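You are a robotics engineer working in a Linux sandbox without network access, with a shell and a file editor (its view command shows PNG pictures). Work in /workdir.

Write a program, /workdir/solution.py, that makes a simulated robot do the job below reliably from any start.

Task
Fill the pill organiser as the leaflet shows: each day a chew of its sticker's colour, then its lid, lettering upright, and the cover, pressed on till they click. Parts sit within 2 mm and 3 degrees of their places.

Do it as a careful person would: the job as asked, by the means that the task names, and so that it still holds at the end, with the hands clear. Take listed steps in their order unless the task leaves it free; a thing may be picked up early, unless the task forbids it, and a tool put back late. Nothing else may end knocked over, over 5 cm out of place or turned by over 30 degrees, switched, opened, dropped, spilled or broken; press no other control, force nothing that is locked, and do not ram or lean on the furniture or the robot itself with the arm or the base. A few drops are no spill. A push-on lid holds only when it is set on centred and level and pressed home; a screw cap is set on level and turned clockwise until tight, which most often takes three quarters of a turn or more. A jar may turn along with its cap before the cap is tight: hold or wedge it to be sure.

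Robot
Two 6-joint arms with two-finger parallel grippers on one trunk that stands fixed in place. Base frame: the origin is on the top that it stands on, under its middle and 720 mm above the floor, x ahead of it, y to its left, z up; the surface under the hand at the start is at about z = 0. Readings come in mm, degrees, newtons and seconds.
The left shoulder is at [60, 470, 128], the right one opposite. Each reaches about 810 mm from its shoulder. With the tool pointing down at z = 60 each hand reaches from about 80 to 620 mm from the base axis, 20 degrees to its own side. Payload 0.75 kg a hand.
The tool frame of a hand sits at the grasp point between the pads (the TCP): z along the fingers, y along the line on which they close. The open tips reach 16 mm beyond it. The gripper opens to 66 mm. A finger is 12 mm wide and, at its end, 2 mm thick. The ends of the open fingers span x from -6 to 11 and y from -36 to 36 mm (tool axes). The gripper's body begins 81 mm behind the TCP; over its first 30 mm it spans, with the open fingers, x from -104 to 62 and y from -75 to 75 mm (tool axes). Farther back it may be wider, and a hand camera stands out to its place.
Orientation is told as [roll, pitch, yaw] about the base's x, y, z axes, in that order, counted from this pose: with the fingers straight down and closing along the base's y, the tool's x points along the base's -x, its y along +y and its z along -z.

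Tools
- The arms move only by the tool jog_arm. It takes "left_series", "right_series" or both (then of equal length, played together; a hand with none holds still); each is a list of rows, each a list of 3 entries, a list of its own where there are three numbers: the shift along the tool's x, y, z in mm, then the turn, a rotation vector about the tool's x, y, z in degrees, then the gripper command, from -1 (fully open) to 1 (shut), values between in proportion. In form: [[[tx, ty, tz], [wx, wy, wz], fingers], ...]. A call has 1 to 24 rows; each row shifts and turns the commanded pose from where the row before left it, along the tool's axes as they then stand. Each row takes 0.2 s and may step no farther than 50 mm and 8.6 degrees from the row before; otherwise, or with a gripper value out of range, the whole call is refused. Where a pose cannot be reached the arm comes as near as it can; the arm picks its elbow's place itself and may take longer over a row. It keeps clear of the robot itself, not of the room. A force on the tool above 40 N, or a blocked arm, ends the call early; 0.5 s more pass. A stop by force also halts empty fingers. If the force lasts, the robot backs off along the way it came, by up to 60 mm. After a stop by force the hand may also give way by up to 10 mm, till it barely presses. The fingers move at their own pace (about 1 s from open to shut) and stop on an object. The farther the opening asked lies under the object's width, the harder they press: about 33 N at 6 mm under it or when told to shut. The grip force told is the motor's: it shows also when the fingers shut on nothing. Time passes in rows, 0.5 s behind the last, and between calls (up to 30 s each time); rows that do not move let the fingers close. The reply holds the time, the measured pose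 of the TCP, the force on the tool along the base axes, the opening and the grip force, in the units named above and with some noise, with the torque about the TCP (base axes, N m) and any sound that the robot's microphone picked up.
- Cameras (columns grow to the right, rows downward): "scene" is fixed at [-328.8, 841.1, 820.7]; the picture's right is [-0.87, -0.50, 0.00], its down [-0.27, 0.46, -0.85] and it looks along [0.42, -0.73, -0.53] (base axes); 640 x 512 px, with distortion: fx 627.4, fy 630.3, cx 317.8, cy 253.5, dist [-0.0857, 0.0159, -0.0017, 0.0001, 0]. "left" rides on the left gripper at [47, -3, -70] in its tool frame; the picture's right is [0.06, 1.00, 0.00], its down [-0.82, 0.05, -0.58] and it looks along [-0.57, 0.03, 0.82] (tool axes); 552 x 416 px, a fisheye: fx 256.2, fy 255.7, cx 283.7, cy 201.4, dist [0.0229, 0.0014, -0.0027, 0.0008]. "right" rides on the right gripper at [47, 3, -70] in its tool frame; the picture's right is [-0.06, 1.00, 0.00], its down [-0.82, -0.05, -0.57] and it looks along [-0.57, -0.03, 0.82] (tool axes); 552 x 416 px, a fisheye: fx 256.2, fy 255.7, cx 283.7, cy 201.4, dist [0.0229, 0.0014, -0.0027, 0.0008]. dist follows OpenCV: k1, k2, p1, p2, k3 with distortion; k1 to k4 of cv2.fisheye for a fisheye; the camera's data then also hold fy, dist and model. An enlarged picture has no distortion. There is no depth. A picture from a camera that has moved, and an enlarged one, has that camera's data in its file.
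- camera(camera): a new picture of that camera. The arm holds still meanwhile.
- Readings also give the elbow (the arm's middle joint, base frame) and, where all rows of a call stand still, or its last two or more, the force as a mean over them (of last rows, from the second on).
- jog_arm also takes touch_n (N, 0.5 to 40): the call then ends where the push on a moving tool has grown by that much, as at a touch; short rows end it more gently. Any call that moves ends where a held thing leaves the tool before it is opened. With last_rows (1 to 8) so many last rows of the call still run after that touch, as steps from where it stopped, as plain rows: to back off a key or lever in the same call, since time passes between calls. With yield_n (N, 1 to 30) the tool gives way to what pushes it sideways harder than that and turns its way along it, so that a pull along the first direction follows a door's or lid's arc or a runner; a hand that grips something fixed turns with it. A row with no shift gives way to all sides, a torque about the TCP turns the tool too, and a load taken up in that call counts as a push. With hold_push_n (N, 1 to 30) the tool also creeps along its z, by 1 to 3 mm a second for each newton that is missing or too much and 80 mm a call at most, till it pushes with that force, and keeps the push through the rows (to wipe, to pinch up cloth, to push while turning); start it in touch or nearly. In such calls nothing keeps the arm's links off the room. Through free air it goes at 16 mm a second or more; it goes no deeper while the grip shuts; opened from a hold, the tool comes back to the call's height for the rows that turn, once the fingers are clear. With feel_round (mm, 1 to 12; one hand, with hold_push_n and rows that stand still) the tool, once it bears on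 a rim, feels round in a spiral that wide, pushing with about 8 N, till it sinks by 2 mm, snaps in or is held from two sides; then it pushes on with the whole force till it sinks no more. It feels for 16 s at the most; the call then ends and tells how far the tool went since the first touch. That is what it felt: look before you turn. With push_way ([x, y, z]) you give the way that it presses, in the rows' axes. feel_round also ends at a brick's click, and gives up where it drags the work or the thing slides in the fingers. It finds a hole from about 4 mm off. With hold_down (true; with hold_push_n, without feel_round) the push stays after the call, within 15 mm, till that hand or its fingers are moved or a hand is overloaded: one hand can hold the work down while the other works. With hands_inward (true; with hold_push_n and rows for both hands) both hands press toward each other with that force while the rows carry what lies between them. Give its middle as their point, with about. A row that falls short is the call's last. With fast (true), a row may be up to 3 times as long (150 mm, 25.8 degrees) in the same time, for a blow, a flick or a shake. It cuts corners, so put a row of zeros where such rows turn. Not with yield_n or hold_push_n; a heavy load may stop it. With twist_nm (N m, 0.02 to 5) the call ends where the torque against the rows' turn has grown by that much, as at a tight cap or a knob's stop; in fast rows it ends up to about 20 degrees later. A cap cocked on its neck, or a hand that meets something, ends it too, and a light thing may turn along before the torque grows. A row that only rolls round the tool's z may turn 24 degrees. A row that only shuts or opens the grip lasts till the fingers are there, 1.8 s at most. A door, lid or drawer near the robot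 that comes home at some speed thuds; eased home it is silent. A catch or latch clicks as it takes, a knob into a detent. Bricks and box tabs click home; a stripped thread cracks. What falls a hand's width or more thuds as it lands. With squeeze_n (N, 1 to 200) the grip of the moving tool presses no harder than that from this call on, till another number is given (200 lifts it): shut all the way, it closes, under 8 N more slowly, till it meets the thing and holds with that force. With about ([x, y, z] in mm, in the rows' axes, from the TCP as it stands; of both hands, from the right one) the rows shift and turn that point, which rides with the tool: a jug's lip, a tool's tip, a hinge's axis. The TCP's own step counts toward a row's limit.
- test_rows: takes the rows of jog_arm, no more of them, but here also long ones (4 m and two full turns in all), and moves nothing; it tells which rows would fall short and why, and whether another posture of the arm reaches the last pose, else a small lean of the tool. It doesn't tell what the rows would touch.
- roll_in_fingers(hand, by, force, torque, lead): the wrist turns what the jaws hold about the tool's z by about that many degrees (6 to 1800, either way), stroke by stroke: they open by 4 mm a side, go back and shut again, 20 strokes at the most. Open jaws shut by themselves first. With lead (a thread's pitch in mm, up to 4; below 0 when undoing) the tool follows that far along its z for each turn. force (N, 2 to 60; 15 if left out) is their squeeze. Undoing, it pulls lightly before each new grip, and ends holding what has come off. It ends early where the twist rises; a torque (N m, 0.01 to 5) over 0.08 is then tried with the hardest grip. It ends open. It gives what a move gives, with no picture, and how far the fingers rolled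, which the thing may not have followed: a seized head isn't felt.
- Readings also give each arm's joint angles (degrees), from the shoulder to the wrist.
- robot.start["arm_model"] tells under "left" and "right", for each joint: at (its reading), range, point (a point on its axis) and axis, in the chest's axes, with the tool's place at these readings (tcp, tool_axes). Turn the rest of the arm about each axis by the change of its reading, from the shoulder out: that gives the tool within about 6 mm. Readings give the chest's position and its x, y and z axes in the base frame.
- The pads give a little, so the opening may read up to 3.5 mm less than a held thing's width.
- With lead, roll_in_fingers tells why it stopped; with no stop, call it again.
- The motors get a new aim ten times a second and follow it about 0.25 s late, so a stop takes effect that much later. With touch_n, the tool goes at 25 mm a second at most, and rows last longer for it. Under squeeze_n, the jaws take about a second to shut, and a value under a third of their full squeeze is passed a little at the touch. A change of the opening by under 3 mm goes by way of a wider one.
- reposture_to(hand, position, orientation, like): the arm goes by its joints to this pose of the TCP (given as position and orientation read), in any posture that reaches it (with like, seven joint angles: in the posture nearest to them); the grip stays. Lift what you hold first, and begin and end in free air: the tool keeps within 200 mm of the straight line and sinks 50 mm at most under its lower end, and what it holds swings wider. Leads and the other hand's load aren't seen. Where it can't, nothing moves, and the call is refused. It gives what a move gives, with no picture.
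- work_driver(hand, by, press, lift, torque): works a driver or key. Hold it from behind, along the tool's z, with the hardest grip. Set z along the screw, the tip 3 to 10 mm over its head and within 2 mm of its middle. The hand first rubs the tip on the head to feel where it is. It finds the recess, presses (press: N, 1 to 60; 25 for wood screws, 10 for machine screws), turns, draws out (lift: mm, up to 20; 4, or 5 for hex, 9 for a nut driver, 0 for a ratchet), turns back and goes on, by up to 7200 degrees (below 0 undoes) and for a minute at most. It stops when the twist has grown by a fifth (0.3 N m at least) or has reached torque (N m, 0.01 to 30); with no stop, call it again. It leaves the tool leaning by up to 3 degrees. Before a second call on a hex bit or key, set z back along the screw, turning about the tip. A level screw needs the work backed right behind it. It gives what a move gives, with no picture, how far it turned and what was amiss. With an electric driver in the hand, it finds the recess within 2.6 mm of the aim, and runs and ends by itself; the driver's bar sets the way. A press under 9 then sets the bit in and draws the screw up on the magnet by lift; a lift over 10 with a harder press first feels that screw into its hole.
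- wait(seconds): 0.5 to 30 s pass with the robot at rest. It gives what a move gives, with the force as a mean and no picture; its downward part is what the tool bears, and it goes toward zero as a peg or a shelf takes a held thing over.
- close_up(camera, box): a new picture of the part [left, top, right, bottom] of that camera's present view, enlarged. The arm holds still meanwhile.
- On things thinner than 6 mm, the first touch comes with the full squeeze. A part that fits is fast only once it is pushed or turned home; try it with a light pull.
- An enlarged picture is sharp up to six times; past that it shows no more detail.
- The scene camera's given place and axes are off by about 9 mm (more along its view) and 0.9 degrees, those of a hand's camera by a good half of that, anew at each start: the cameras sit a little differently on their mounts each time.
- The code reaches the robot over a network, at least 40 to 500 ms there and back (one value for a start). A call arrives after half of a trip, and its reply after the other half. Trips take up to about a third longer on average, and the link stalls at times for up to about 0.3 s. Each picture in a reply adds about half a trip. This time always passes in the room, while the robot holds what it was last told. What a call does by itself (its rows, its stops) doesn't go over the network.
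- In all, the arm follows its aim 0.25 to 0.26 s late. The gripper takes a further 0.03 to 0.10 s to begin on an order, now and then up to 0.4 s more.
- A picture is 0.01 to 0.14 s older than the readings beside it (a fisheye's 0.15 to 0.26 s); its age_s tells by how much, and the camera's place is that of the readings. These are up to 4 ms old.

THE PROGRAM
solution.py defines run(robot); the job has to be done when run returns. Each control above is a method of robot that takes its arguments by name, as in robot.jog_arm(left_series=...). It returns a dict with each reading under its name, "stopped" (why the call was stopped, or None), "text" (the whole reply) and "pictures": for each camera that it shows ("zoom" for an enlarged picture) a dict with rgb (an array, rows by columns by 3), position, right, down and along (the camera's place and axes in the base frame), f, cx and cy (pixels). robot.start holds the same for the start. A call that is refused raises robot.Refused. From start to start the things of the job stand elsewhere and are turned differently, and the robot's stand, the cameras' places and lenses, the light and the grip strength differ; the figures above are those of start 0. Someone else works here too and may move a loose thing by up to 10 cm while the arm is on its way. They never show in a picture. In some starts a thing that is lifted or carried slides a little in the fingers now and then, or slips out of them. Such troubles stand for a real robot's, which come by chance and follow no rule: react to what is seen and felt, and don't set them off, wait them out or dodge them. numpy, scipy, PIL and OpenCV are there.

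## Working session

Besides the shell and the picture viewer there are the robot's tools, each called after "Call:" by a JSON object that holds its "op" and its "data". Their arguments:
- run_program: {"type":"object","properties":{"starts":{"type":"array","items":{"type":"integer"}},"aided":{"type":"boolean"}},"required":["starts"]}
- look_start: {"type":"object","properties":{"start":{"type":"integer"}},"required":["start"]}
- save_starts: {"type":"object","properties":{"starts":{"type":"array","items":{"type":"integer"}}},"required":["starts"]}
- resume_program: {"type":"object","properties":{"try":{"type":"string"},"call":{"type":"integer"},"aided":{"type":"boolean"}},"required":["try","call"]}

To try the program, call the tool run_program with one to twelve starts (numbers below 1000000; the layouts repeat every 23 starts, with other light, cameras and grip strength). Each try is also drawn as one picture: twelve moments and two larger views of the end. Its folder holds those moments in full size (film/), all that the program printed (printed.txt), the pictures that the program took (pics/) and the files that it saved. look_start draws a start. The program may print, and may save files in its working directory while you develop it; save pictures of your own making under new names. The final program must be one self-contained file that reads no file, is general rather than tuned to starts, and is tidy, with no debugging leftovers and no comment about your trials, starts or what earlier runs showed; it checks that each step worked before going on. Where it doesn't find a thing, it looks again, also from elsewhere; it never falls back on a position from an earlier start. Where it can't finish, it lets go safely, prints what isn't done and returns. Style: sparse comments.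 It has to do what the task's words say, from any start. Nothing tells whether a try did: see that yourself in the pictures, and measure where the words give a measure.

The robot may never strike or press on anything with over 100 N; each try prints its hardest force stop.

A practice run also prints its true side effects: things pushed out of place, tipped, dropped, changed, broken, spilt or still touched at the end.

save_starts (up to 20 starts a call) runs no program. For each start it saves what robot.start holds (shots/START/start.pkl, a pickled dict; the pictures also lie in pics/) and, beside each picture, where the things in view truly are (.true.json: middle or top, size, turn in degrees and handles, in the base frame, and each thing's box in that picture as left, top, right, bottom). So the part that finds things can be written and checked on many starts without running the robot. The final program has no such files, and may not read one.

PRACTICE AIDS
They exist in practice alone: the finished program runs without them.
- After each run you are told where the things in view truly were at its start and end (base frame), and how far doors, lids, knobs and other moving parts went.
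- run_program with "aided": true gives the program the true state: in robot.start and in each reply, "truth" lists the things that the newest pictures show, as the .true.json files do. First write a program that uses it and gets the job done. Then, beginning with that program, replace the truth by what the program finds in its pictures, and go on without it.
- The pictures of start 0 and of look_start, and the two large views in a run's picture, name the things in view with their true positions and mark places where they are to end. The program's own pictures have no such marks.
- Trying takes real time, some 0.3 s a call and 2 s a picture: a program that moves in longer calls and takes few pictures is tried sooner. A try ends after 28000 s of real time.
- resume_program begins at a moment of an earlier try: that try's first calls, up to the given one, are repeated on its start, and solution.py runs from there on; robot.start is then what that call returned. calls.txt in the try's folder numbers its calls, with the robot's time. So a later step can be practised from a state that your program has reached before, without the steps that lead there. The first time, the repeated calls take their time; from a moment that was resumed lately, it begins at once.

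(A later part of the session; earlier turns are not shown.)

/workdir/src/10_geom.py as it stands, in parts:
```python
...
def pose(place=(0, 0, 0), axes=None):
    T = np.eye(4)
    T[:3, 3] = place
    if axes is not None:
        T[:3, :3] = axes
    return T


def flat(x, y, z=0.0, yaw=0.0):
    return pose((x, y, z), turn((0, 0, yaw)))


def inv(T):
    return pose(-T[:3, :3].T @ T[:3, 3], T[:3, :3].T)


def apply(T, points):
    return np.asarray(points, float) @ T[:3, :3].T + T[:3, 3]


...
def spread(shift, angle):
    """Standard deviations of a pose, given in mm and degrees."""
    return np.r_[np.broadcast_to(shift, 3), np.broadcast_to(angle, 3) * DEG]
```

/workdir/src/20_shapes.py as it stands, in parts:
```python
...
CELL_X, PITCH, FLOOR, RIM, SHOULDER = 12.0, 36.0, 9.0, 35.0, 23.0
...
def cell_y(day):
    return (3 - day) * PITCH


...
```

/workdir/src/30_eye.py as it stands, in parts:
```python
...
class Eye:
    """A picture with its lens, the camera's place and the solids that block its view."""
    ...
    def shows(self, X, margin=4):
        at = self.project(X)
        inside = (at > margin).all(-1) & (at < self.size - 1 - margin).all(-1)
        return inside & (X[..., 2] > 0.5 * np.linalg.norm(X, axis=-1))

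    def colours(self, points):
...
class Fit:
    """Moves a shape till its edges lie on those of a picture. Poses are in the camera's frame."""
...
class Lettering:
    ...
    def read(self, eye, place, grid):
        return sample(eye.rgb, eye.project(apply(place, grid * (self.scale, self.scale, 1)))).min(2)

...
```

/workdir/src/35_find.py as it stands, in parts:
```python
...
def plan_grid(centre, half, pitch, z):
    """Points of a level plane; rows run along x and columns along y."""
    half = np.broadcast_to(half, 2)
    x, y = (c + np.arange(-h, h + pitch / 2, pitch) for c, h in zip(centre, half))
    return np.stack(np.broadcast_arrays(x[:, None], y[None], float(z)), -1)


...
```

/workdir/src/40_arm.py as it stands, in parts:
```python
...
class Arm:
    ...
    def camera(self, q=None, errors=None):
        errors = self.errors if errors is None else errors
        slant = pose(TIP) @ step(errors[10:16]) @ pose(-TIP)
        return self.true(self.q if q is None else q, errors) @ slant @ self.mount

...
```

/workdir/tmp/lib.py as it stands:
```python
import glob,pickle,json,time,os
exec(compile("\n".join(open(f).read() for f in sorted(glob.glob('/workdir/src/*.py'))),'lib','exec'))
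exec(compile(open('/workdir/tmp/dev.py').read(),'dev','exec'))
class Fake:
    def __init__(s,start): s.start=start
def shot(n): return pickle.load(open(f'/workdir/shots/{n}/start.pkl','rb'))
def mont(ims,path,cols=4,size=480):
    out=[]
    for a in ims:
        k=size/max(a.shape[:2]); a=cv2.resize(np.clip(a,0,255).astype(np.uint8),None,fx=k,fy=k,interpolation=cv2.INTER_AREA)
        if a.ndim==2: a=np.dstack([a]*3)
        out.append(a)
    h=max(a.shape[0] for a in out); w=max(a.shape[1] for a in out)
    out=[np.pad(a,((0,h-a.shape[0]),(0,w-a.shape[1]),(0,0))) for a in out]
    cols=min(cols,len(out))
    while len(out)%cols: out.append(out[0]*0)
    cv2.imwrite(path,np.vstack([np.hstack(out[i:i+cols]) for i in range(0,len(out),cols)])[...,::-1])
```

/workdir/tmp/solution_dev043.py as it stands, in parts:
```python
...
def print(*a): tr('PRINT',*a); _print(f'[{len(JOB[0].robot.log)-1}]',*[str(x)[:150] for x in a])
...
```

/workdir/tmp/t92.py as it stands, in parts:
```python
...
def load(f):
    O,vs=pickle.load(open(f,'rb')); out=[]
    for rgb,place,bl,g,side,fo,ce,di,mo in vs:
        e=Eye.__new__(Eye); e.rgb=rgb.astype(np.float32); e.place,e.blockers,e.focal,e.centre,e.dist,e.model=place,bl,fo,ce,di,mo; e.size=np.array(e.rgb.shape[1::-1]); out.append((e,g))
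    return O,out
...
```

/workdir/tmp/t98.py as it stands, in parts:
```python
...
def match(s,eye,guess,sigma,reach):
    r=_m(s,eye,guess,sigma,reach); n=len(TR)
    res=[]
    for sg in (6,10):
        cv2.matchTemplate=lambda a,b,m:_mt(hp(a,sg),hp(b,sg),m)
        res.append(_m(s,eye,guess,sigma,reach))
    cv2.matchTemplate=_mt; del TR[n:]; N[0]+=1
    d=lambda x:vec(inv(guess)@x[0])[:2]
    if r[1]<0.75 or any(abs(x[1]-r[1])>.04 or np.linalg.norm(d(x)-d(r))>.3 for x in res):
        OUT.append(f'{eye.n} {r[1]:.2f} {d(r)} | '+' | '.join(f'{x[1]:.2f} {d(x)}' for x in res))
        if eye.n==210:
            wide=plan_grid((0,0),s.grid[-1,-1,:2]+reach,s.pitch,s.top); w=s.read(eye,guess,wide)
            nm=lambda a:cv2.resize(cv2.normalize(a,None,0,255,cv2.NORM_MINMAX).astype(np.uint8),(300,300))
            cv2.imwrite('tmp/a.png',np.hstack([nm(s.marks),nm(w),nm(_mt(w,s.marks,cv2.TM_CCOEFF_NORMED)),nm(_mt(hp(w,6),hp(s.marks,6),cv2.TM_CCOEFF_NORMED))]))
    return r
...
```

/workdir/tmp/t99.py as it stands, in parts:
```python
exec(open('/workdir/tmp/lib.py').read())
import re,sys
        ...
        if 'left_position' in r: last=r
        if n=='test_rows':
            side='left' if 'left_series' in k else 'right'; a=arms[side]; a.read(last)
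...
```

```bash
cd /workdir && cat tmp/t97.py; python3 tmp/t97.py 056 | cut -c1-260; ls runs/057_start116/pics | head -5; ls runs/057_start116/pics | wc -l
```

```text
import pickle,glob,sys,numpy as np
np.set_printoptions(precision=0,suppress=True,linewidth=200)
for d in sorted(sum([glob.glob(f'runs/{p}*/log.pkl') for p in sys.argv[1:]],[])):
    L=pickle.load(open(d,'rb')); last={}; hist={}
    for i,(n,k,r) in enumerate(L):
        T=r.get('truth') or []
        o=[t for t in T if 'pill org' in t['name']]
        if not o or n not in('camera','close_up'): continue
        c=np.array(o[0]['centre']); a=np.radians(o[0]['yaw']+90)
        for t in T:
            if 'chew' in t['name'] and 14<t['centre'][2]<19 and t.get('tilt',0)<10:
                p=np.array(t['centre'])[:2]-c[:2]
                if abs(p[0]-12)<14 and abs(p[1])<125:
                    day=int(round(3-p[1]/36)); last[day]=(i,p-(12.3,(3-day)*36),(t['yaw']-o[0]['yaw']+45)%90-45)
    print(d[5:17],len(L),*[f'{day}@{last[day][0]}:{last[day][1][0]:.0f},{last[day][1][1]:.0f}/{last[day][2]:.0f}' for day in sorted(last)])
056_start101 661 0@650:-0,1/0 1@650:-0,1/0 2@650:-0,0/0 3@650:-0,1/0 4@650:-0,0/0 5@650:-1,0/-1 6@650:-0,1/0
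056_start102 561 0@549:-1,-1/1 1@549:-0,-1/1 2@549:-0,1/1 3@549:-0,-1/0 4@549:1,-1/-2 5@549:-0,-1/0 6@549:-0,0/-1
056_start103 698 0@678:-1,0/0 1@678:-0,-1/0 2@678:-0,0/-1 3@678:-0,0/1 4@678:-0,-1/1 5@678:1,0/0 6@678:-0,-1/-1
056_start104 946 0@934:-1,1/1 1@934:1,0/0 2@934:-0,0/-1 3@934:-0,-1/0 4@934:-0,-1/0 5@934:1,0/0 6@934:-0,0/0
056_start105 746 0@731:-0,-1/0 1@731:-0,0/1 2@731:-0,0/0 3@731:-0,0/-1 4@731:-0,0/-1 5@731:-1,0/1 6@731:-0,0/0
056_start106 765 0@751:-0,1/0 1@751:-0,0/-1 2@751:-0,0/0 3@751:-0,0/0 4@751:-0,-1/0 5@751:-0,0/0 6@751:-0,0/0
056_start107 774 0@761:1,0/1 1@761:-0,0/0 2@761:-0,0/0 3@761:-1,1/0 4@761:-0,0/0 5@761:-0,0/-1 6@761:-0,1/0
056_start108 651 0@638:-1,0/0 1@638:-0,0/0 2@638:-0,1/1 3@638:-1,0/1 4@638:-1,0/1 5@638:-1,0/1 6@638:-0,0/1
056_start109 645 0@632:-0,1/-1 1@632:-0,0/0 2@632:-0,0/0 3@632:-0,0/0 4@632:-0,0/0 5@632:-0,1/-1 6@632:-0,0/-1
056_start110 641 0@630:-0,0/1 1@630:-0,0/0 2@630:-0,0/0 3@630:-0,0/-1 4@630:-0,0/0 5@630:-0,0/0 6@630:-0,0/0
000_left.json
000_left.png
000_right.json
000_right.png
000_scene.json
356
```

```bash
cd /workdir && ls runs/057_start116/pics | sed -n 7,16p; cat runs/057_start116/pics/$(ls runs/057_start116/pics | grep zoom.json | head -1); grep -n "def plan_grid" -A 6 src/*.py; grep -n "def slide_along" -A 22 src/*.py; grep -n "def first_sight" -A 25 src/*.py;  grep -n "class Part" -A 40 src/*.py | cut -d- -f3-
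```

```text
005_right.json
005_right.png
006_zoom.json
006_zoom.png
010_right.json
010_right.png
013_right.json
013_right.png
017_right.json
017_right.png
{"position": [296.4, -96.2, 274.4], "right": [0.059, 0.9981, -0.0187], "down": [0.9042, -0.0455, 0.4248], "along": [0.4231, -0.042, -0.9052], "f": 536.7, "cx": 276.3, "cy": 330.3, "age_s": 0.155}src/35_find.py:25:def plan_grid(centre, half, pitch, z):
src/35_find.py-26-    """Points of a level plane; rows run along x and columns along y."""
src/35_find.py-27-    half = np.broadcast_to(half, 2)
src/35_find.py-28-    x, y = (c + np.arange(-h, h + pitch / 2, pitch) for c, h in zip(centre, half))
src/35_find.py-29-    return np.stack(np.broadcast_arrays(x[:, None], y[None], float(z)), -1)
src/35_find.py-30-
src/35_find.py-31-
src/35_find.py:72:def slide_along(eye, fit, sigma):
src/35_find.py-73-    """The cells look alike, so the fit is tried a cell or two further each way."""
src/35_find.py-74-    return max((Fit(eye, organiser_edges, fit.pose @ pose((0, k * PITCH, 0)), sigma, 8, fit.pivot) for k in range(-2, 3)),
src/35_find.py-75-               key=lambda other: other.score)
src/35_find.py-76-
src/35_find.py-77-
src/35_find.py-78-def first_sight(eyes):
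src/35_find.py-79-    for eye in eyes:
src/35_find.py-80-        fits = [Fit(eye, organiser_edges, inv(eye.place) @ guess, spread(12, 3), 8, (0, 0, 20))
src/35_find.py-81-                for guess in organiser_guesses(eye)]
src/35_find.py-82-        fit = slide_along(eye, max(fits, key=lambda fit: fit.score), spread(12, 3))
src/35_find.py-83-        if fit.score > 330 and fit.share > 0.85:
src/35_find.py-84-            return eye, fit
src/35_find.py-85-    return None
src/35_find.py-86-
src/35_find.py-87-
src/35_find.py-88-def white_balance(eyes, organiser):
src/35_find.py-89-    casts = []
src/35_find.py-90-    for eye in eyes:
src/35_find.py-91-        rgb, seen = eye.colours(apply(organiser, patch((-38, -21), (-125, 125), 16, 30)))
src/35_find.py-92-        if seen.sum() > 100:
src/35_find.py-93-            rgb = rgb[seen]
src/35_find.py-94-            casts.append(unit(np.median(rgb[rgb.min(1) >= np.percentile(rgb.min(1), 60)], 0)))
src/35_find.py:78:def first_sight(eyes):
src/35_find.py-79-    for eye in eyes:
src/35_find.py-80-        fits = [Fit(eye, organiser_edges, inv(eye.place) @ guess, spread(12, 3), 8, (0, 0, 20))
src/35_find.py-81-                for guess in organiser_guesses(eye)]
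src/35_find.py-82-        fit = slide_along(eye, max(fits, key=lambda fit: fit.score), spread(12, 3))
src/35_find.py-83-        if fit.score > 330 and fit.share > 0.85:
src/35_find.py-84-            return eye, fit
src/35_find.py-85-    return None
src/35_find.py-86-
src/35_find.py-87-
src/35_find.py-88-def white_balance(eyes, organiser):
src/35_find.py-89-    casts = []
src/35_find.py-90-    for eye in eyes:
src/35_find.py-91-        rgb, seen = eye.colours(apply(organiser, patch((-38, -21), (-125, 125), 16, 30)))
src/35_find.py-92-        if seen.sum() > 100:
src/35_find.py-93-            rgb = rgb[seen]
src/35_find.py-94-            casts.append(unit(np.median(rgb[rgb.min(1) >= np.percentile(rgb.min(1), 60)], 0)))
src/35_find.py-95-    return np.median(casts, 0) * 3 ** 0.5 if casts else np.ones(3, np.float32)
src/35_find.py-96-
src/35_find.py-97-
src/35_find.py-98-def sticker_colour(eyes, organiser, day):
src/35_find.py-99-    votes = dict.fromkeys(CHEW.hues, 0)
src/35_find.py-100-    for eye in eyes:
src/35_find.py-101-        rgb, seen = eye.colours(apply(organiser, sticker(day) + patch((-2.5, 2.5), (-2.5, 2.5), 0, 5)))
src/35_find.py-102-        if seen.all():
src/35_find.py-103-            colour = vivid(rgb)
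src/35_find.py:139:class Part:
    def __init__(self, kind, name, place, weight=1.0):
        self.kind, self.name, self.place, self.weight = kind, name, place, weight
        self.hold = self.grip = self.lettering = self.seat = self.day = None
        self.bar_read = False

    def __str__(self):
        return f"{self.name} {self.kind.name}"

    def colours(self, eye, place):
        (x, y), top = self.kind.half, self.kind.top
        inside, seen = eye.colours(apply(place, patch((-0.8 * x, 0.8 * x), (-0.75 * y, 0.75 * y), top, 15)))
        outside, around = eye.colours(apply(place, frame(-x - 12, x + 12, -y - 12, y + 12, top / 2, 2)[:, :3]))
        if seen.sum() < 20 or around.sum() < 8:
            raise Trouble(f"the {self} is out of view")
        return inside[seen], outside[around]


def paleness(rgb):
    return rgb.min(-1) / (rgb.max(-1) + 10)


def bar_side(eye, place):
    ends = []
    for side in (1, -1):
        strips = apply(place, [patch((-6 * side, 6 * side), ((y - 0.7) * side, (y + 0.7) * side), LID_TOP, 4)
                               for y in np.arange(-22, -16, 0.75)])
        pale = paleness(eye.colours(strips)[0]).mean(1)
        ends.append(pale[1:-1].max() - pale[-1])
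    return place @ flat(0, 0, 0, np.pi * (ends[1] > ends[0]))


def spot_parts(eye):
    height = eye.place[2, 3]
    pitch = np.clip(height / 220, 0.7, 1.5)
    grid = plan_grid(eye.place[:2, 3], 1.6 * height, pitch, 12)
    rgb, seen = eye.colours(grid)
    ground = ground_chroma(eye)
    strength, table = np.abs(chroma(rgb) - ground), bare(rgb, ground)
    labels, _ = ndimage.label(ndimage.binary_opening(ndimage.binary_fill_holes(seen & (strength > 0.19))))
    found = []
```

```bash
cd /workdir && cat > tmp/t101.py <<'E'
# offsets of one day's chew in the saved pictures of a clean run
exec(open('/workdir/tmp/lib.py').read())
import sys
run,ox,oy,day,first=sys.argv[1],*map(float,sys.argv[2:4]),*map(int,sys.argv[4:6])
O=flat(ox,oy); ims=[]; bias={}
for f in sorted(glob.glob(f'runs/{run}/pics/*.json')):
    n=int(os.path.basename(f)[:3])
    if n<first or 'scene' in f: continue
    p=json.load(open(f)); p['rgb']=cv2.imread(f[:-4]+'png')[...,::-1]; e=Eye(p)
    seat=O@flat(CELL_X,cell_y(day),FLOOR); c=apply(seat,(0,0,14)); d=e.place[:3,3]-c
    if np.linalg.norm(d)>260 or d[2]<0.7*np.linalg.norm(d) or not e.shows(apply(inv(e.place),c[None]),10)[0]: continue
    g=inv(e.place)@O; piv=apply(inv(O),c)
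    fits=[Fit(e,organiser_edges,g@pose((dx,dy,0)),spread(8,3),9,piv) for dx in(-12,0,12) for dy in(-10,0,10)]
    fit=max(fits,key=lambda f:f.score)
    if fit.count<120: continue
    fit=Fit(e,organiser_edges,fit.pose,spread(3,2),3,piv)
    e.place=O@inv(fit.pose)
    rgb,_=e.colours(apply(seat,plan_grid((0,0),16,0.16,13.5))[::-1,::-1])
    rgb=np.ascontiguousarray((rgb*200/np.percentile(rgb,97)).clip(0,255).astype(np.uint8))
    cv2.rectangle(rgb,(100-56,100-56),(100+56,100+56),(0,0,255),1)
    cv2.putText(rgb,f'{n} {fit.share:.2f} {d[0]:.0f},{d[1]:.0f}',(2,12),0,0.45,(255,255,0),1); ims.append(rgb)
print(len(ims)); mont(ims[-40:],'tmp/a.png',8,170)
E
time python3 tmp/t101.py 057_start116 318.6 -89 6 300
```

```text
29
real	0m22.447s
user	0m39.:00s
sys	0m0.467s
```

View /workdir/tmp/a.png

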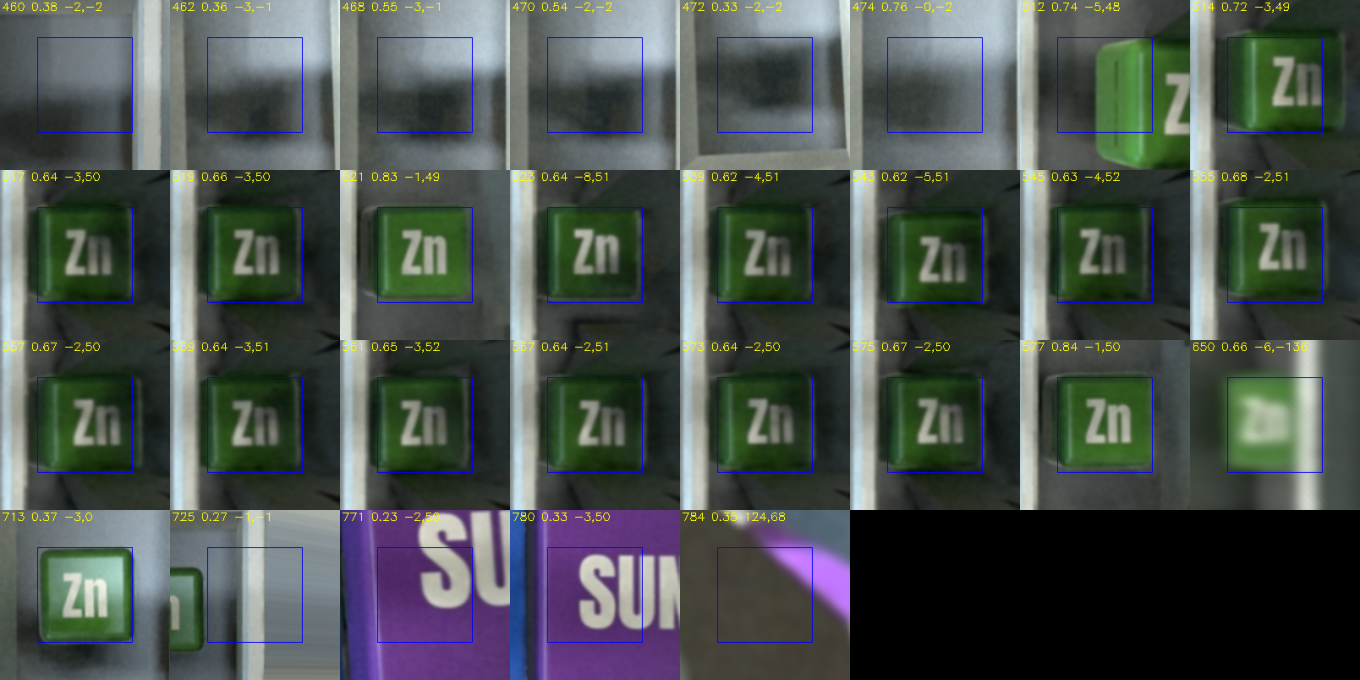

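```bash
cd /workdir && sed -i 's/ims\[-40:\]/ims[:12]+ims[12:][-28:]/' tmp/t101.py && time python3 tmp/t101.py 057_start114 268.8 -39 0 50; awk '{print $1,$2,$4}' runs/057_start116/calls.txt | tail -n 100 | tr '\n' ';' | sed 's/jog_arm/j/g; s/close_up/Z/g; s/camera/C/g; s/test_rows/t/g'
```

```text
43
661 1048.1 j;662 1049.7 j;663 1051.4 j;664 1053.1 j;665 1054.8 j;666 1056.0 j;667 1057.7 j;668 1059.0 j;669 1061.5 j;670 1063.0 j;671 1063.1 Z;672 1067.3 t;673 1071.4 j;674 1071.6 C;675 1072.3 t;676 1076.1 t;677 1081.6 j;678 1083.1 j;679 1083.2 C;680 1084.1 t;681 1084.2 Z;682 1086.3 j;683 1086.4 Z;684 1088.2 j;685 1089.7 j;686 1091.4 j;687 1092.7 j;688 1098.3 j;689 1104.0 j;690 1106.4 j;691 1108.1 j;692 1109.8 j;693 1111.5 j;694 1113.2 j;695 1114.5 j;696 1117.2 j;697 1118.1 t;698 1123.2 j;699 1123.4 C;700 1124.0 t;701 1124.2 Z;702 1126.2 j;703 1126.3 Z;704 1128.1 j;705 1129.6 j;706 1131.3 j;707 1133.0 j;708 1134.6 j;709 1136.3 j;710 1138.0 j;711 1139.7 j;712 1141.7 j;713 1147.1 j;714 1151.6 j;715 1151.8 Z;716 1153.5 j;717 1155.2 j;718 1156.9 j;719 1158.2 j;720 1160.1 j;721 1161.3 j;722 1163.8 j;723 1165.3 j;724 1165.4 Z;725 1166.3 t;726 1166.8 t;727 1169.7 j;728 1169.8 C;729 1179.1 j;730 1179.2 t;731 1179.4 C;732 1181.4 j;733 1181.6 C;734 1183.4 j;735 1184.9 j;736 1186.7 j;737 1188.3 j;738 1190.0 j;739 1191.6 j;740 1193.3 j;741 1195.0 j;742 1196.6 j;743 1198.4 j;744 1199.9 j;745 1200.1 C;746 1203.5 j;747 1203.6 C;748 1205.5 j;749 1205.7 C;750 1207.6 j;751 1209.3 j;752 1211.0 j;753 1212.7 j;754 1216.3 j;755 1224.7 j;756 1226.0 j;757 1228.4 j;758 1229.9 j;759 1232.6 j;760 1236.9 j;
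real	0m39.702s
user	1m12.976s
sys	0m0.809s
```

View /workdir/tmp/a.png

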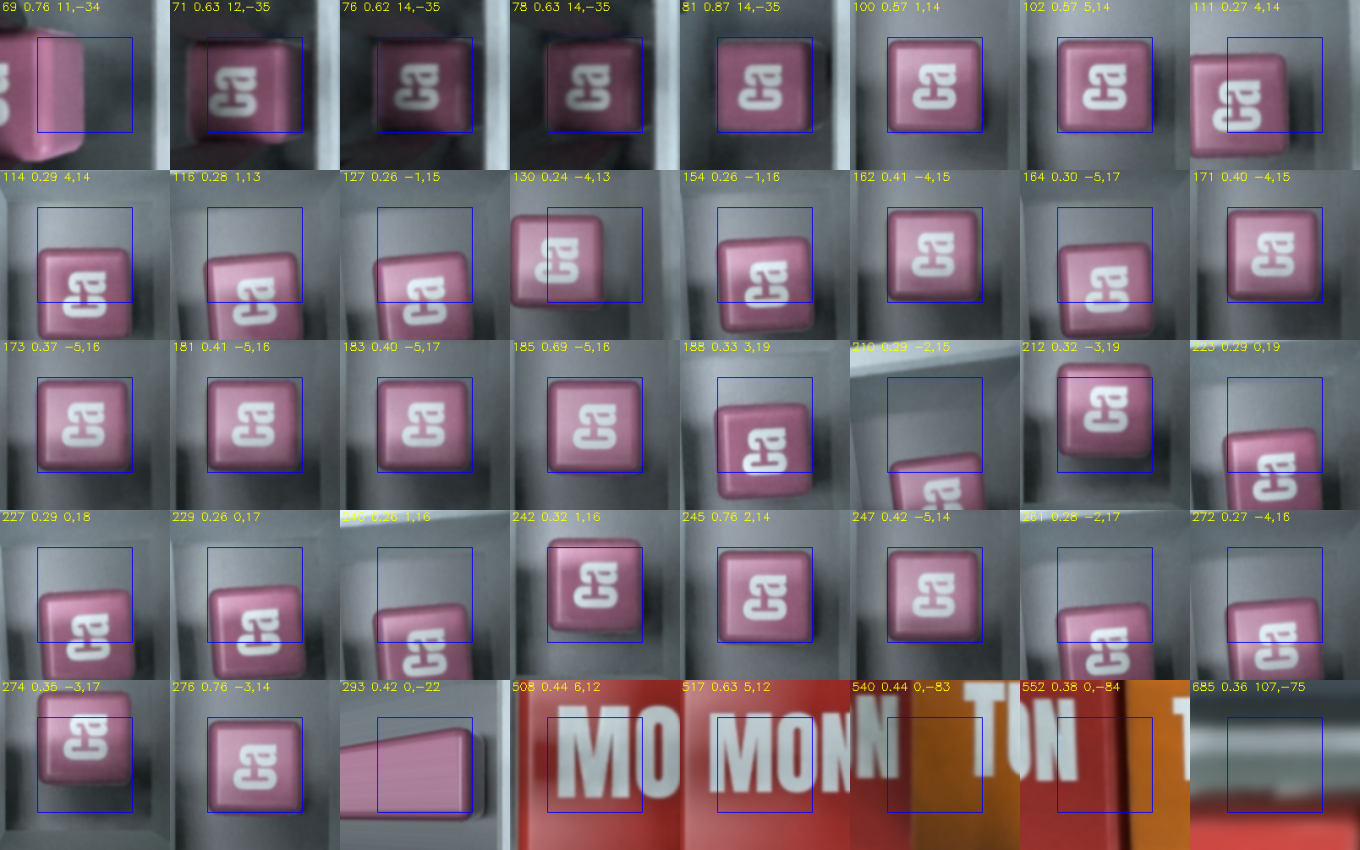

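```bash
cd /workdir && python3 - <<'E'
import pickle,numpy as np
L=pickle.load(open('runs/056_start102/log.pkl','rb'))
for i,(n,k,r) in enumerate(L):
    if n=='close_up' and i>440 and any('chew' in t['name'] for t in r['truth']):
        print(i,r['pictures']['zoom']['f'],[t for t in r['truth'] if 'chew' in t['name'] or 'pill' in t['name']][:3]); break
for i,(n,k,r) in enumerate(L):
    if i>455 and (r.get('heard') or 'hold_push_n' in k or 'touch_n' in k): print(i,r['clock']-L[i-1][2].get('clock',0),{a:b for a,b in k.items() if 'series' not in a and a!='push_way'},r.get('heard'),r['stopped'],r['right_contact_force'],r['left_contact_force'])
E
ls tmp/*.py | tail -40 | tr '\n' ' '; grep -l "hop" tmp/*.py
```

```text
447 593.1 [{'name': 'calcium chew', 'centre': [280.0, -112.0, 16.0], 'size': [18.0, 18.0, 14.0], 'yaw': -91.0, 'tilt': 0, 'foot_top_z': [9.0, 23.0]}, {'name': 'iron chew', 'centre': [281.0, -76.0, 16.0], 'size': [18.0, 18.0, 14.0], 'yaw': -92.0, 'tilt': 0, 'foot_top_z': [9.0, 23.0]}, {'name': 'calcium chew', 'centre': [280.0, 67.0, 16.0], 'size': [18.0, 18.0, 14.0], 'yaw': 91.0, 'tilt': 0, 'foot_top_z': [9.0, 23.0]}]
465 1.7999999999999545 {'hold_push_n': 15, 'feel_round': 3} snap stopped in row 3 (right hand): it sank and bears again, or is held from two sides; the commanded pose is now the measured one [-1.4, -3.0, -0.6] [-0.2, -0.1, 0.9]
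493 1.7000000000000455 {'hold_push_n': 15, 'feel_round': 3} snap stopped in row 3 (right hand): it sank and bears again, or is held from two sides; the commanded pose is now the measured one [-0.2, -0.1, 1.2] [-0.5, 0.4, 0.3]
517 2.099999999999909 {'hold_push_n': 15, 'feel_round': 3} snap stopped in row 3 (right hand): it sank and bears again, or is held from two sides; the commanded pose is now the measured one [-0.5, -0.1, 2.0] [-0.6, -0.6, -0.6]
555 5.2000000000000455 {'hold_push_n': 20, 'feel_round': 3} snap stopped in row 3 (right hand): it sank and bears again, or is held from two sides; the commanded pose is now the measured one [-3.5, -6.9, -2.4] [0.0, -0.4, 0.7]
tmp/t42.py tmp/t43.py tmp/t44.py tmp/t45.py tmp/t46.py tmp/t47.py tmp/t48.py tmp/t49.py tmp/t5.py tmp/t50.py tmp/t6.py tmp/t60.py tmp/t61.py tmp/t62.py tmp/t63.py tmp/t7.py tmp/t70.py tmp/t71.py tmp/t8.py tmp/t80.py tmp/t81.py tmp/t82.py tmp/t83.py tmp/t84.py tmp/t85.py tmp/t9.py tmp/t90.py tmp/t91.py tmp/t92.py tmp/t93.py tmp/t94.py tmp/t95.py tmp/t96.py tmp/t97.py tmp/t98.py tmp/t99.py tmp/trace.py tmp/trk.py tmp/x.py tmp/zf.py 
```

```bash
cd /workdir && cat > tmp/t102.py <<'E'
import pickle,glob,sys,numpy as np
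for d in sorted(sum([glob.glob(f'runs/{p}*/log.pkl') for p in sys.argv[1:]],[])):
    L=pickle.load(open(d,'rb')); snaps=0; H={}; O={}; how=[]
    for i,(n,k,r) in enumerate(L):
        if 'snap' in str(r.get('heard')):
            snaps+=str(r['heard']).count('snap'); how.append(('P%.1f'%(r['clock']-L[i-1][2].get('clock',0))) if 'hold_push_n' in k else 'm')
        T=r.get('truth') or []
        o=[t for t in T if 'pill org' in t['name']]
        if not o or n not in('camera','close_up'): continue
        c=np.array(o[0]['centre']); O[snaps]=(int(c[0]),int(c[1]),int(o[0]['yaw']))
        for t in T:
            if 'chew' in t['name'] and 14<t['centre'][2]<19 and t.get('tilt',0)<10:
                p=np.array(t['centre'])[:2]-c[:2]
                if abs(p[0]-12)<14 and abs(p[1])<125:
                    H.setdefault(int(round(3-p[1]/36)),{})[snaps]=(int(t['centre'][0]),int(t['centre'][1]),int(t['yaw']))
    def show(h):
        out=[]; last=None
        for s in sorted(h):
            if last is not None and h[s]!=h[last]: out.append(f'{last}>{s}:'+','.join(str((b-a+180)%360-180) for a,b in zip(h[last],h[s])))
            last=s
        return ' '.join(out)
    print(d[5:17],' '.join(how),'| org',show(O)); print('   ',' | '.join(f'c{day} '+show(H[day]) for day in sorted(H) if show(H[day])))
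E
python3 tmp/t102.py 056 055
```

```text
055_start100 P1.8 P3.5 m P1.2 P1.9 | org 0>1:1,0,0 2>3:-1,-1,0 3>4:0,1,0 4>5:1,0,0
    c0 0>1:1,-1,0 | c1 0>1:1,0,0 | c2 0>1:1,0,0 | c3 0>1:1,0,0 1>2:0,1,0 2>3:-1,-4,0 3>4:1,4,-1 | c4 0>1:2,0,0 1>2:-1,0,0 2>3:0,-1,0 3>4:0,1,0 | c5 0>1:1,0,0 1>2:0,1,-1 2>3:-1,-1,0 3>4:1,1,1 4>5:0,-1,0 | c6 0>1:1,0,0 2>3:-3,-3,0 3>4:3,3,0
056_start101 P2.0 P1.9 P1.9 P1.8 P1.8 P1.8 P2.0 P6.2 | org 5>6:0,-1,0
    c0 0>1:1,1,0 3>4:0,-1,0 4>5:0,1,0 5>6:0,-1,0 | c1 0>1:1,1,0 3>4:0,-1,0 | c3 5>6:0,-1,0 6>7:0,1,0 | c4 0>1:0,0,-1 3>4:0,0,1 4>5:0,0,-1 5>6:0,-1,1 | c5 0>1:0,0,-1 5>6:0,-1,0 | c6 3>4:0,-1,0 4>5:0,1,0 5>6:0,-1,0
056_start102 P2.2 P1.4 P1.9 P1.6 P1.8 P1.7 P2.1 P5.2 | org 0>1:1,0,0 1>2:0,-2,0 2>3:1,2,0 4>5:-1,0,0 5>6:0,-1,0 6>7:1,1,0
    c0 0>1:1,0,0 1>2:0,-2,0 2>3:1,2,0 3>4:0,-1,0 4>5:0,1,0 5>6:0,-1,0 6>7:0,1,0 | c1 1>2:0,-1,0 2>3:1,1,0 3>4:0,0,-1 4>5:0,0,1 5>6:0,0,-1 6>7:1,0,1 | c2 0>1:1,0,0 1>2:-1,-2,0 2>3:2,1,-1 3>4:-1,0,0 6>7:1,1,1 | c3 0>1:1,0,0 1>2:-1,-1,0 2>3:1,1,0 6>7:1,0,0 | c4 0>1:0,-1,0 1>2:0,-1,0 2>3:1,1,0 6>7:1,0,0 | c5 0>1:1,0,0 1>2:0,-1,0 2>3:0,1,0 3>4:0,0,-1 4>5:0,0,1 6>7:1,0,0 | c6 0>1:1,0,0 1>2:-1,-1,0 2>3:1,1,0 6>7:1,0,0
056_start103 P3.2 P1.9 P2.1 P1.9 P1.9 P1.8 P1.8 m | org 0>1:1,-1,0 1>2:-1,0,0 2>3:1,2,0 3>4:1,0,0 4>5:-1,-1,0 5>6:1,0,0 6>7:0,1,0
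    c0 2>3:1,2,0 3>4:0,-1,0 6>7:0,1,0 | c1 0>1:0,-1,0 1>2:-1,0,0 2>3:1,2,0 5>6:1,0,0 | c2 0>1:0,-1,0 1>2:-1,0,0 2>3:1,2,0 3>4:1,0,0 4>5:-1,-1,0 5>6:1,0,0 6>7:0,1,0 | c3 0>1:1,-1,0 1>2:-1,0,0 2>3:1,2,0 5>6:1,0,1 | c4 2>3:1,1,0 5>6:1,0,1 | c5 0>1:0,0,1 2>3:1,2,0 3>4:0,-1,0 5>6:1,0,0 6>7:0,1,0 | c6 2>3:1,1,0 5>6:1,0,0
056_start104 P8.9 P2.3 P2.1 P2.1 P2.5 P2.0 P2.0 P3.6 | org 2>3:0,1,0
    c0 3>4:0,1,0 5>6:0,-1,0 6>7:0,1,0 | c1 2>3:0,1,0 3>4:1,0,0 | c2 2>3:1,0,0 3>4:0,1,0 | c3 2>3:1,1,0 | c4 0>1:1,-1,0 1>2:0,1,0 | c5 2>3:0,0,-1 3>4:0,1,1 6>7:1,0,0 | c6 2>3:0,1,0
056_start105 P2.9 P1.7 P1.9 P2.2 P1.8 P2.1 P1.6 P7.9 | org 0>1:0,1,0 1>2:0,-1,0 2>3:1,1,0 4>5:0,-1,0 5>6:0,1,0 6>7:1,1,0
    c0 2>3:1,0,0 3>4:0,0,0 4>5:-1,0,0 5>6:1,0,0 6>7:1,1,0 | c1 2>3:1,1,-1 3>4:0,0,1 4>5:-1,-1,0 5>6:1,0,0 6>7:1,2,0 | c2 2>3:1,0,0 4>5:-1,0,0 5>6:1,0,0 6>7:0,1,0 | c3 0>1:0,1,0 1>2:0,-1,0 2>3:1,1,0 4>5:0,-1,0 6>7:1,2,0 | c4 2>3:1,1,0 4>5:-1,-1,0 5>6:1,0,0 6>7:1,2,0 | c5 0>1:0,1,0 1>2:0,-1,0 2>3:0,1,0 3>4:1,0,0 4>5:-1,-1,0 5>6:1,1,0 6>7:0,1,0 | c6 2>3:1,0,0 6>7:1,1,0
056_start106 P3.1 P1.8 P1.9 P2.4 P1.8 P1.8 P2.0 m | org 0>1:0,1,0 1>2:0,-2,0 2>3:0,1,0 3>4:0,-1,0 4>5:0,1,0 5>6:1,0,0
    c0 0>1:-1,0,0 1>2:0,-1,0 5>6:2,1,-1 | c1 0>1:0,1,1 1>2:0,-2,0 3>4:-1,0,0 4>5:1,0,0 5>6:1,1,-1 | c2 0>1:0,1,0 1>2:0,-2,0 4>5:0,1,0 5>6:1,0,0 | c3 0>1:0,1,0 1>2:-1,-2,0 2>3:1,0,0 3>4:-1,0,0 4>5:1,0,0 5>6:1,1,0 | c4 0>1:0,1,0 1>2:0,-2,0 3>4:0,1,0 5>6:1,0,0 | c5 0>1:1,1,0 1>2:-1,-2,0 2>3:1,0,0 3>4:-1,0,0 4>5:0,1,0 5>6:1,0,0 | c6 0>1:1,1,0 1>2:-1,-2,0 2>3:1,0,0 3>4:-1,0,0 4>5:1,1,0
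056_start107 P2.1 P3.6 P2.0 P1.7 P1.8 P1.8 P1.7 P3.4 | org 0>1:1,1,0 1>2:1,0,0 4>5:0,-2,0 5>6:0,1,0
    c0 0>1:1,2,0 1>2:1,0,0 4>5:0,-2,0 5>6:0,1,0 | c1 0>1:1,1,0 1>2:1,0,0 4>5:0,-1,0 | c2 0>1:1,1,0 1>2:1,0,0 4>5:0,-1,0 | c3 0>1:1,1,0 1>2:1,0,0 3>4:-1,0,0 4>5:1,-1,0 6>7:-1,0,0 | c4 0>1:1,2,0 1>2:1,0,0 4>5:0,-2,0 5>6:0,1,0 | c5 0>1:1,2,0 1>2:1,0,0 3>4:-1,0,0 4>5:0,-2,0 5>6:1,1,0 6>7:-1,0,0 | c6 0>1:1,2,0 1>2:1,0,0 4>5:0,-2,0 5>6:0,1,0
056_start108 P4.2 P1.9 P2.1 P2.0 P1.9 P2.0 P1.9 P7.1 | org 3>4:0,-1,0 4>5:1,1,0
    c0 1>2:1,0,0 2>3:-1,0,0 4>5:1,0,0 | c1 0>1:1,1,0 3>4:0,-1,0 4>5:1,1,0 | c2 0>1:1,0,-1 4>5:1,1,0 | c3 1>2:1,0,0 2>3:-1,0,0 3>4:0,-1,0 4>5:1,1,0 | c4 0>1:0,1,0 1>2:1,0,0 2>3:-1,-1,0 4>5:1,1,0 | c5 1>2:1,0,-1 2>3:-1,0,1 3>4:0,0,-1 4>5:1,0,1 | c6 0>1:0,1,0 3>4:0,-1,0 4>5:1,1,0
056_start109 P7.6 P2.0 P1.9 P1.9 P2.0 P2.8 P2.0 P3.9 | org 1>2:1,1,0 3>4:0,-1,0 5>6:0,1,0
    c0 1>2:1,1,0 2>3:0,-1,0 5>6:0,1,0 | c1 1>2:1,1,0 3>4:0,-1,0 5>6:0,1,0 | c2 1>2:0,1,0 2>3:1,0,0 3>4:-1,-1,0 4>5:1,0,0 5>6:0,1,0 | c3 0>1:0,-1,0 1>2:0,1,0 3>4:0,-1,0 4>5:1,0,0 5>6:0,1,0 | c4 1>2:1,0,0 | c5 0>1:0,0,1 1>2:1,1,-1 3>4:0,-1,0 5>6:0,1,0 | c6 1>2:1,1,0 3>4:0,-1,0 5>6:0,1,0
056_start110 P2.5 P1.6 P1.8 P1.8 P1.7 P1.7 P1.6 P5.5 | org 0>1:0,1,0 1>2:0,-1,0 2>3:0,1,0
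    c0 0>1:1,1,0 1>2:0,-1,0 2>3:0,1,0 3>4:-1,0,0 4>5:1,0,0 | c1 2>3:0,1,0 | c2 1>2:1,0,0 2>3:0,1,0 3>4:-1,0,0 4>5:1,0,0 | c3 0>1:0,1,0 1>2:1,-1,0 2>3:0,1,0 3>4:-1,0,0 4>5:1,0,0 | c4 0>1:0,1,0 1>2:0,-1,0 2>3:0,1,0 | c5 0>1:1,0,0 1>2:0,-1,0 2>3:0,1,0 | c6 0>1:1,1,0 1>2:0,-1,0 2>3:0,1,0
```

```bash
cd /workdir && cat > solution.py <<'E'
import numpy as np
from scipy.spatial.transform import Rotation
def run(robot):
    def show(tag):
        T=[]
        for c in ('right','left','scene'):
            T+=robot.camera(camera=c)['truth']
        T={(t['name'],round(t['centre'][1]/36+.5)):t for t in T if 'chew' in t['name'] or 'organiser' in t['name'] or t['name'][:3] in('mon','sun')}
        print(tag,[(t['name'][:4],*[int(v) for v in t['centre']],int(t['yaw'])) for t in sorted(T.values(),key=lambda t:-t['centre'][1])])
    r=robot.start
    side='right' if r['right_finger_gap']<62 else 'left'
    R=Rotation.from_euler('xyz',r[side+'_orientation'],degrees=True).as_matrix()@np.diag([-1,1,-1])
    print(side,r[side+'_position'],r[side+'_orientation'],r[side+'_contact_force'],r['heard'] if 'heard' in r else '')
    show('lowered')
    r=robot.jog_arm(**{side+'_series':[[[0,0,0],[0,0,0],1]]*3},hold_push_n=20,feel_round=3,push_way=(-R[2]).tolist())
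    print(r['text'][:900])
    show('pressed')
    r=robot.jog_arm(**{side+'_series':[[[0,0,0],[0,0,0],-1]]*2})
    show('opened')
E
```

```text
(no output)
```

Call:
{"op": "resume_program", "data": {"try": "057_start116", "call": 754, "aided": true}}

```text
start 116: the program ran to its end; ended at 1230 s after 11 calls; force stops 0; side effects: none; picture: runs/059_start116/film.png
truly, at the start (base frame, mm): calcium chew middle [414.0, 141.0, 7.0], turned 129.0 degrees; iron chew middle [479.0, 79.0, 7.0], turned -35.0 degrees; calcium chew middle [250.0, 106.0, 7.0], turned 116.0 degrees; zinc chew middle [328.0, 137.0, 7.0], turned -13.0 degrees; iron chew middle [298.0, 90.0, 7.0], turned 137.0 degrees; calcium chew middle [164.0, 64.0, 7.0], turned -97.0 degrees; zinc chew middle [283.0, 249.0, 7.0], turned -161.0 degrees; tuesday lid middle [203.0, -277.0, 8.0], turned 90.0 degrees; wednesday lid middle [403.0, -488.0, 8.0], turned -127.0 degrees; thursday lid middle [366.0, -322.0, 8.0], turned 23.0 degrees; friday lid middle [122.0, -92.0, 8.0], turned -55.0 degrees; saturday lid middle [264.0, -370.0, 8.0], turned -128.0 degrees; sunday lid middle [188.0, -446.0, 8.0], turned -122.0 degrees; organiser cover middle [463.0, -138.0, 13.0], turned -82.0 degrees; pill organiser middle [318.0, -90.0, 20.0], turned -90.0 degrees; leaflet middle [643.0, -73.0, 133.0], turned -93.0 degrees
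truly, at the end (base frame, mm): monday lid middle [331.0, 18.0, 37.0], turned -90.0 degrees; tuesday lid middle [331.0, -17.0, 37.0], turned -90.0 degrees; wednesday lid middle [331.0, -53.0, 37.0], turned -90.0 degrees; thursday lid middle [331.0, -89.0, 37.0], turned -90.0 degrees; friday lid middle [331.0, -125.0, 37.0], turned -89.0 degrees; saturday lid middle [331.0, -161.0, 37.0], turned -90.0 degrees; sunday lid middle [331.0, -197.0, 37.0], turned -90.0 degrees; organiser cover middle [331.0, -89.0, 35.0], turned -90.0 degrees; pill organiser middle [319.0, -89.0, 20.0], turned -90.0 degrees; price ticket middle [230.0, 392.0, 29.0], turned -90.0 degrees; lane divider middle [377.0, 443.0, 30.0], turned -90.0 degrees; lane divider middle [377.0, 407.0, 30.0], turned -90.0 degrees; price ticket middle [230.0, 480.0, 29.0], turned -90.0 degrees; lane divider middle [377.0, 479.0, 30.0], turned -90.0 degrees; lane divider middle [377.0, 371.0, 30.0], turned -90.0 degrees; ticket holder middle [230.0, 392.0, 8.0], turned -90.0 degrees
right [330.5, -86.3, 55.9] [2.3, 0.9, -86.1] [-6.7, -9.0, 5.3] 
lowered [('calc', 330, 18, 16, -89), ('mond', 330, 17, 37, -90), ('iron', 331, -19, 16, -90), ('calc', 330, -55, 16, -89), ('zinc', 330, -91, 16, 180), ('pill', 318, -91, 20, -90), ('orga', 331, -94, 41, -90), ('iron', 331, -126, 16, 0), ('calc', 332, -163, 16, -90), ('zinc', 332, -198, 16, -89), ('sund', 330, -199, 37, -90)]
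clock: 1227.1
left_position: [297.2, 430.8, 250.1]
left_orientation: [1.7, 0.0, 2.6]
left_contact_force: [0.4, 0.0, 0.2]
left_mean force: [-0.02, 0.06, -0.11]
left_torque: [0.02, 0.02, 0.0]
left_finger_gap: 28.5
left_grasp_force: 0.1
left_joint angles: [10.8, -22.0, 0.0, 108.0, -1.7, 94.5, 13.2]
left_elbow: [3.9, 481.0, 428.0]
right_position: [330.4, -81.8, 49.3]
right_orientation: [2.6, 2.2, -85.8]
right_contact_force: [1.1, 3.0, 2.4]
right_mean force: [-0.7, -1.12, 11.19]
right_torque: [-0.28, -0.03, 0.01]
right_finger_gap: 54.7
right_grasp_force: 20.7
right_joint angles: [55.4, 26.5, 0.0, 87.4, -0.8, 62.8, 141.6]
right_elbow: [165.8, -316.0, 370.1]
right joints allow a turn about the tool's z of: [30.0, -310.0]
the right tool went since the first touch: [0.0, 4.4, -6.8]
chest position: [-0.0, -0.1, 128.0]
chest axes: [[1.0, 0.0, 0.0001], [0.0, 1.0, 0.0], [-0.0001, 0.0, 1.0]]
heard: sn
pressed [('mond', 331, 18, 37, -90), ('orga', 331, -89, 35, -90), ('pill', 319, -89, 20, -90), ('sund', 331, -197, 37, -90)]
opened [('mond', 331, 18, 37, -90), ('orga', 331, -89, 35, -90), ('pill', 319, -89, 20, -90), ('sund', 331, -197, 37, -90)]
```

```bash
cd /workdir && cat src/*.py > solution.py && cat > tmp/t103.py <<'E'
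# offsets of all visible chews in the saved pictures of a clean run
exec(open('/workdir/tmp/lib.py').read())
import sys
run,ox,oy,first=sys.argv[1],*map(float,sys.argv[2:4]),int(sys.argv[4])
O=flat(ox,oy); ims=[]
for f in sorted(glob.glob(f'runs/{run}/pics/*zoom.json')):
    n=int(os.path.basename(f)[:3])
    if n<first: continue
    p=json.load(open(f)); p['rgb']=cv2.imread(f[:-4]+'png')[...,::-1]; e=Eye(p)
    hit=e.place[:3,3]+e.place[:3,2]*(30-e.place[2,3])/e.place[2,2]-O[:3,3]
    if abs(hit[0]-12)>45 or abs(hit[1])>170: continue
    g=inv(e.place)@O; piv=np.r_[12,hit[1],30]
    fits=[Fit(e,strip_edges,g@pose((dx,dy,0)),spread(8,3),9,piv) for dx in(-14,-5,5,14) for dy in(-10,0,10)]
    fits=[Fit(e,organiser_edges,f.pose,spread(4,3),4,piv) for f in sorted(fits,key=lambda f:-f.score)[:4]]
    fit=max(fits,key=lambda f:f.count)
    fit=Fit(e,organiser_edges,fit.pose,spread(3,2),2,piv)
    e.place=O@inv(fit.pose)
    rgb,_=e.colours(apply(O,plan_grid((12,0),(20,126),0.2,22.5))[::-1,::-1])
    rgb=np.ascontiguousarray((rgb*200/np.percentile(rgb,97)).clip(0,255).astype(np.uint8))
    for d in range(7):
        c=630-int(cell_y(d)*5); cv2.rectangle(rgb,(c-45,55),(c+45,145),(0,0,255),1)
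    cv2.putText(rgb,f'{n} {fit.share:.2f} {fit.count} {e.place[0,3]-ox-12:.0f},{e.place[1,3]-oy:.0f}',(2,42),0,0.6,(255,255,0),2); ims.append(rgb[25:175])
print(len(ims)); cv2.imwrite('tmp/a.png',np.vstack(ims[:1]+ims[1:][-9:])[...,::-1])
E
time python3 tmp/t103.py 057_start116 318.6 -89 576
```

```text
15
real	0m9.009s
user	0m12.822s
sys	0m0.318s
```

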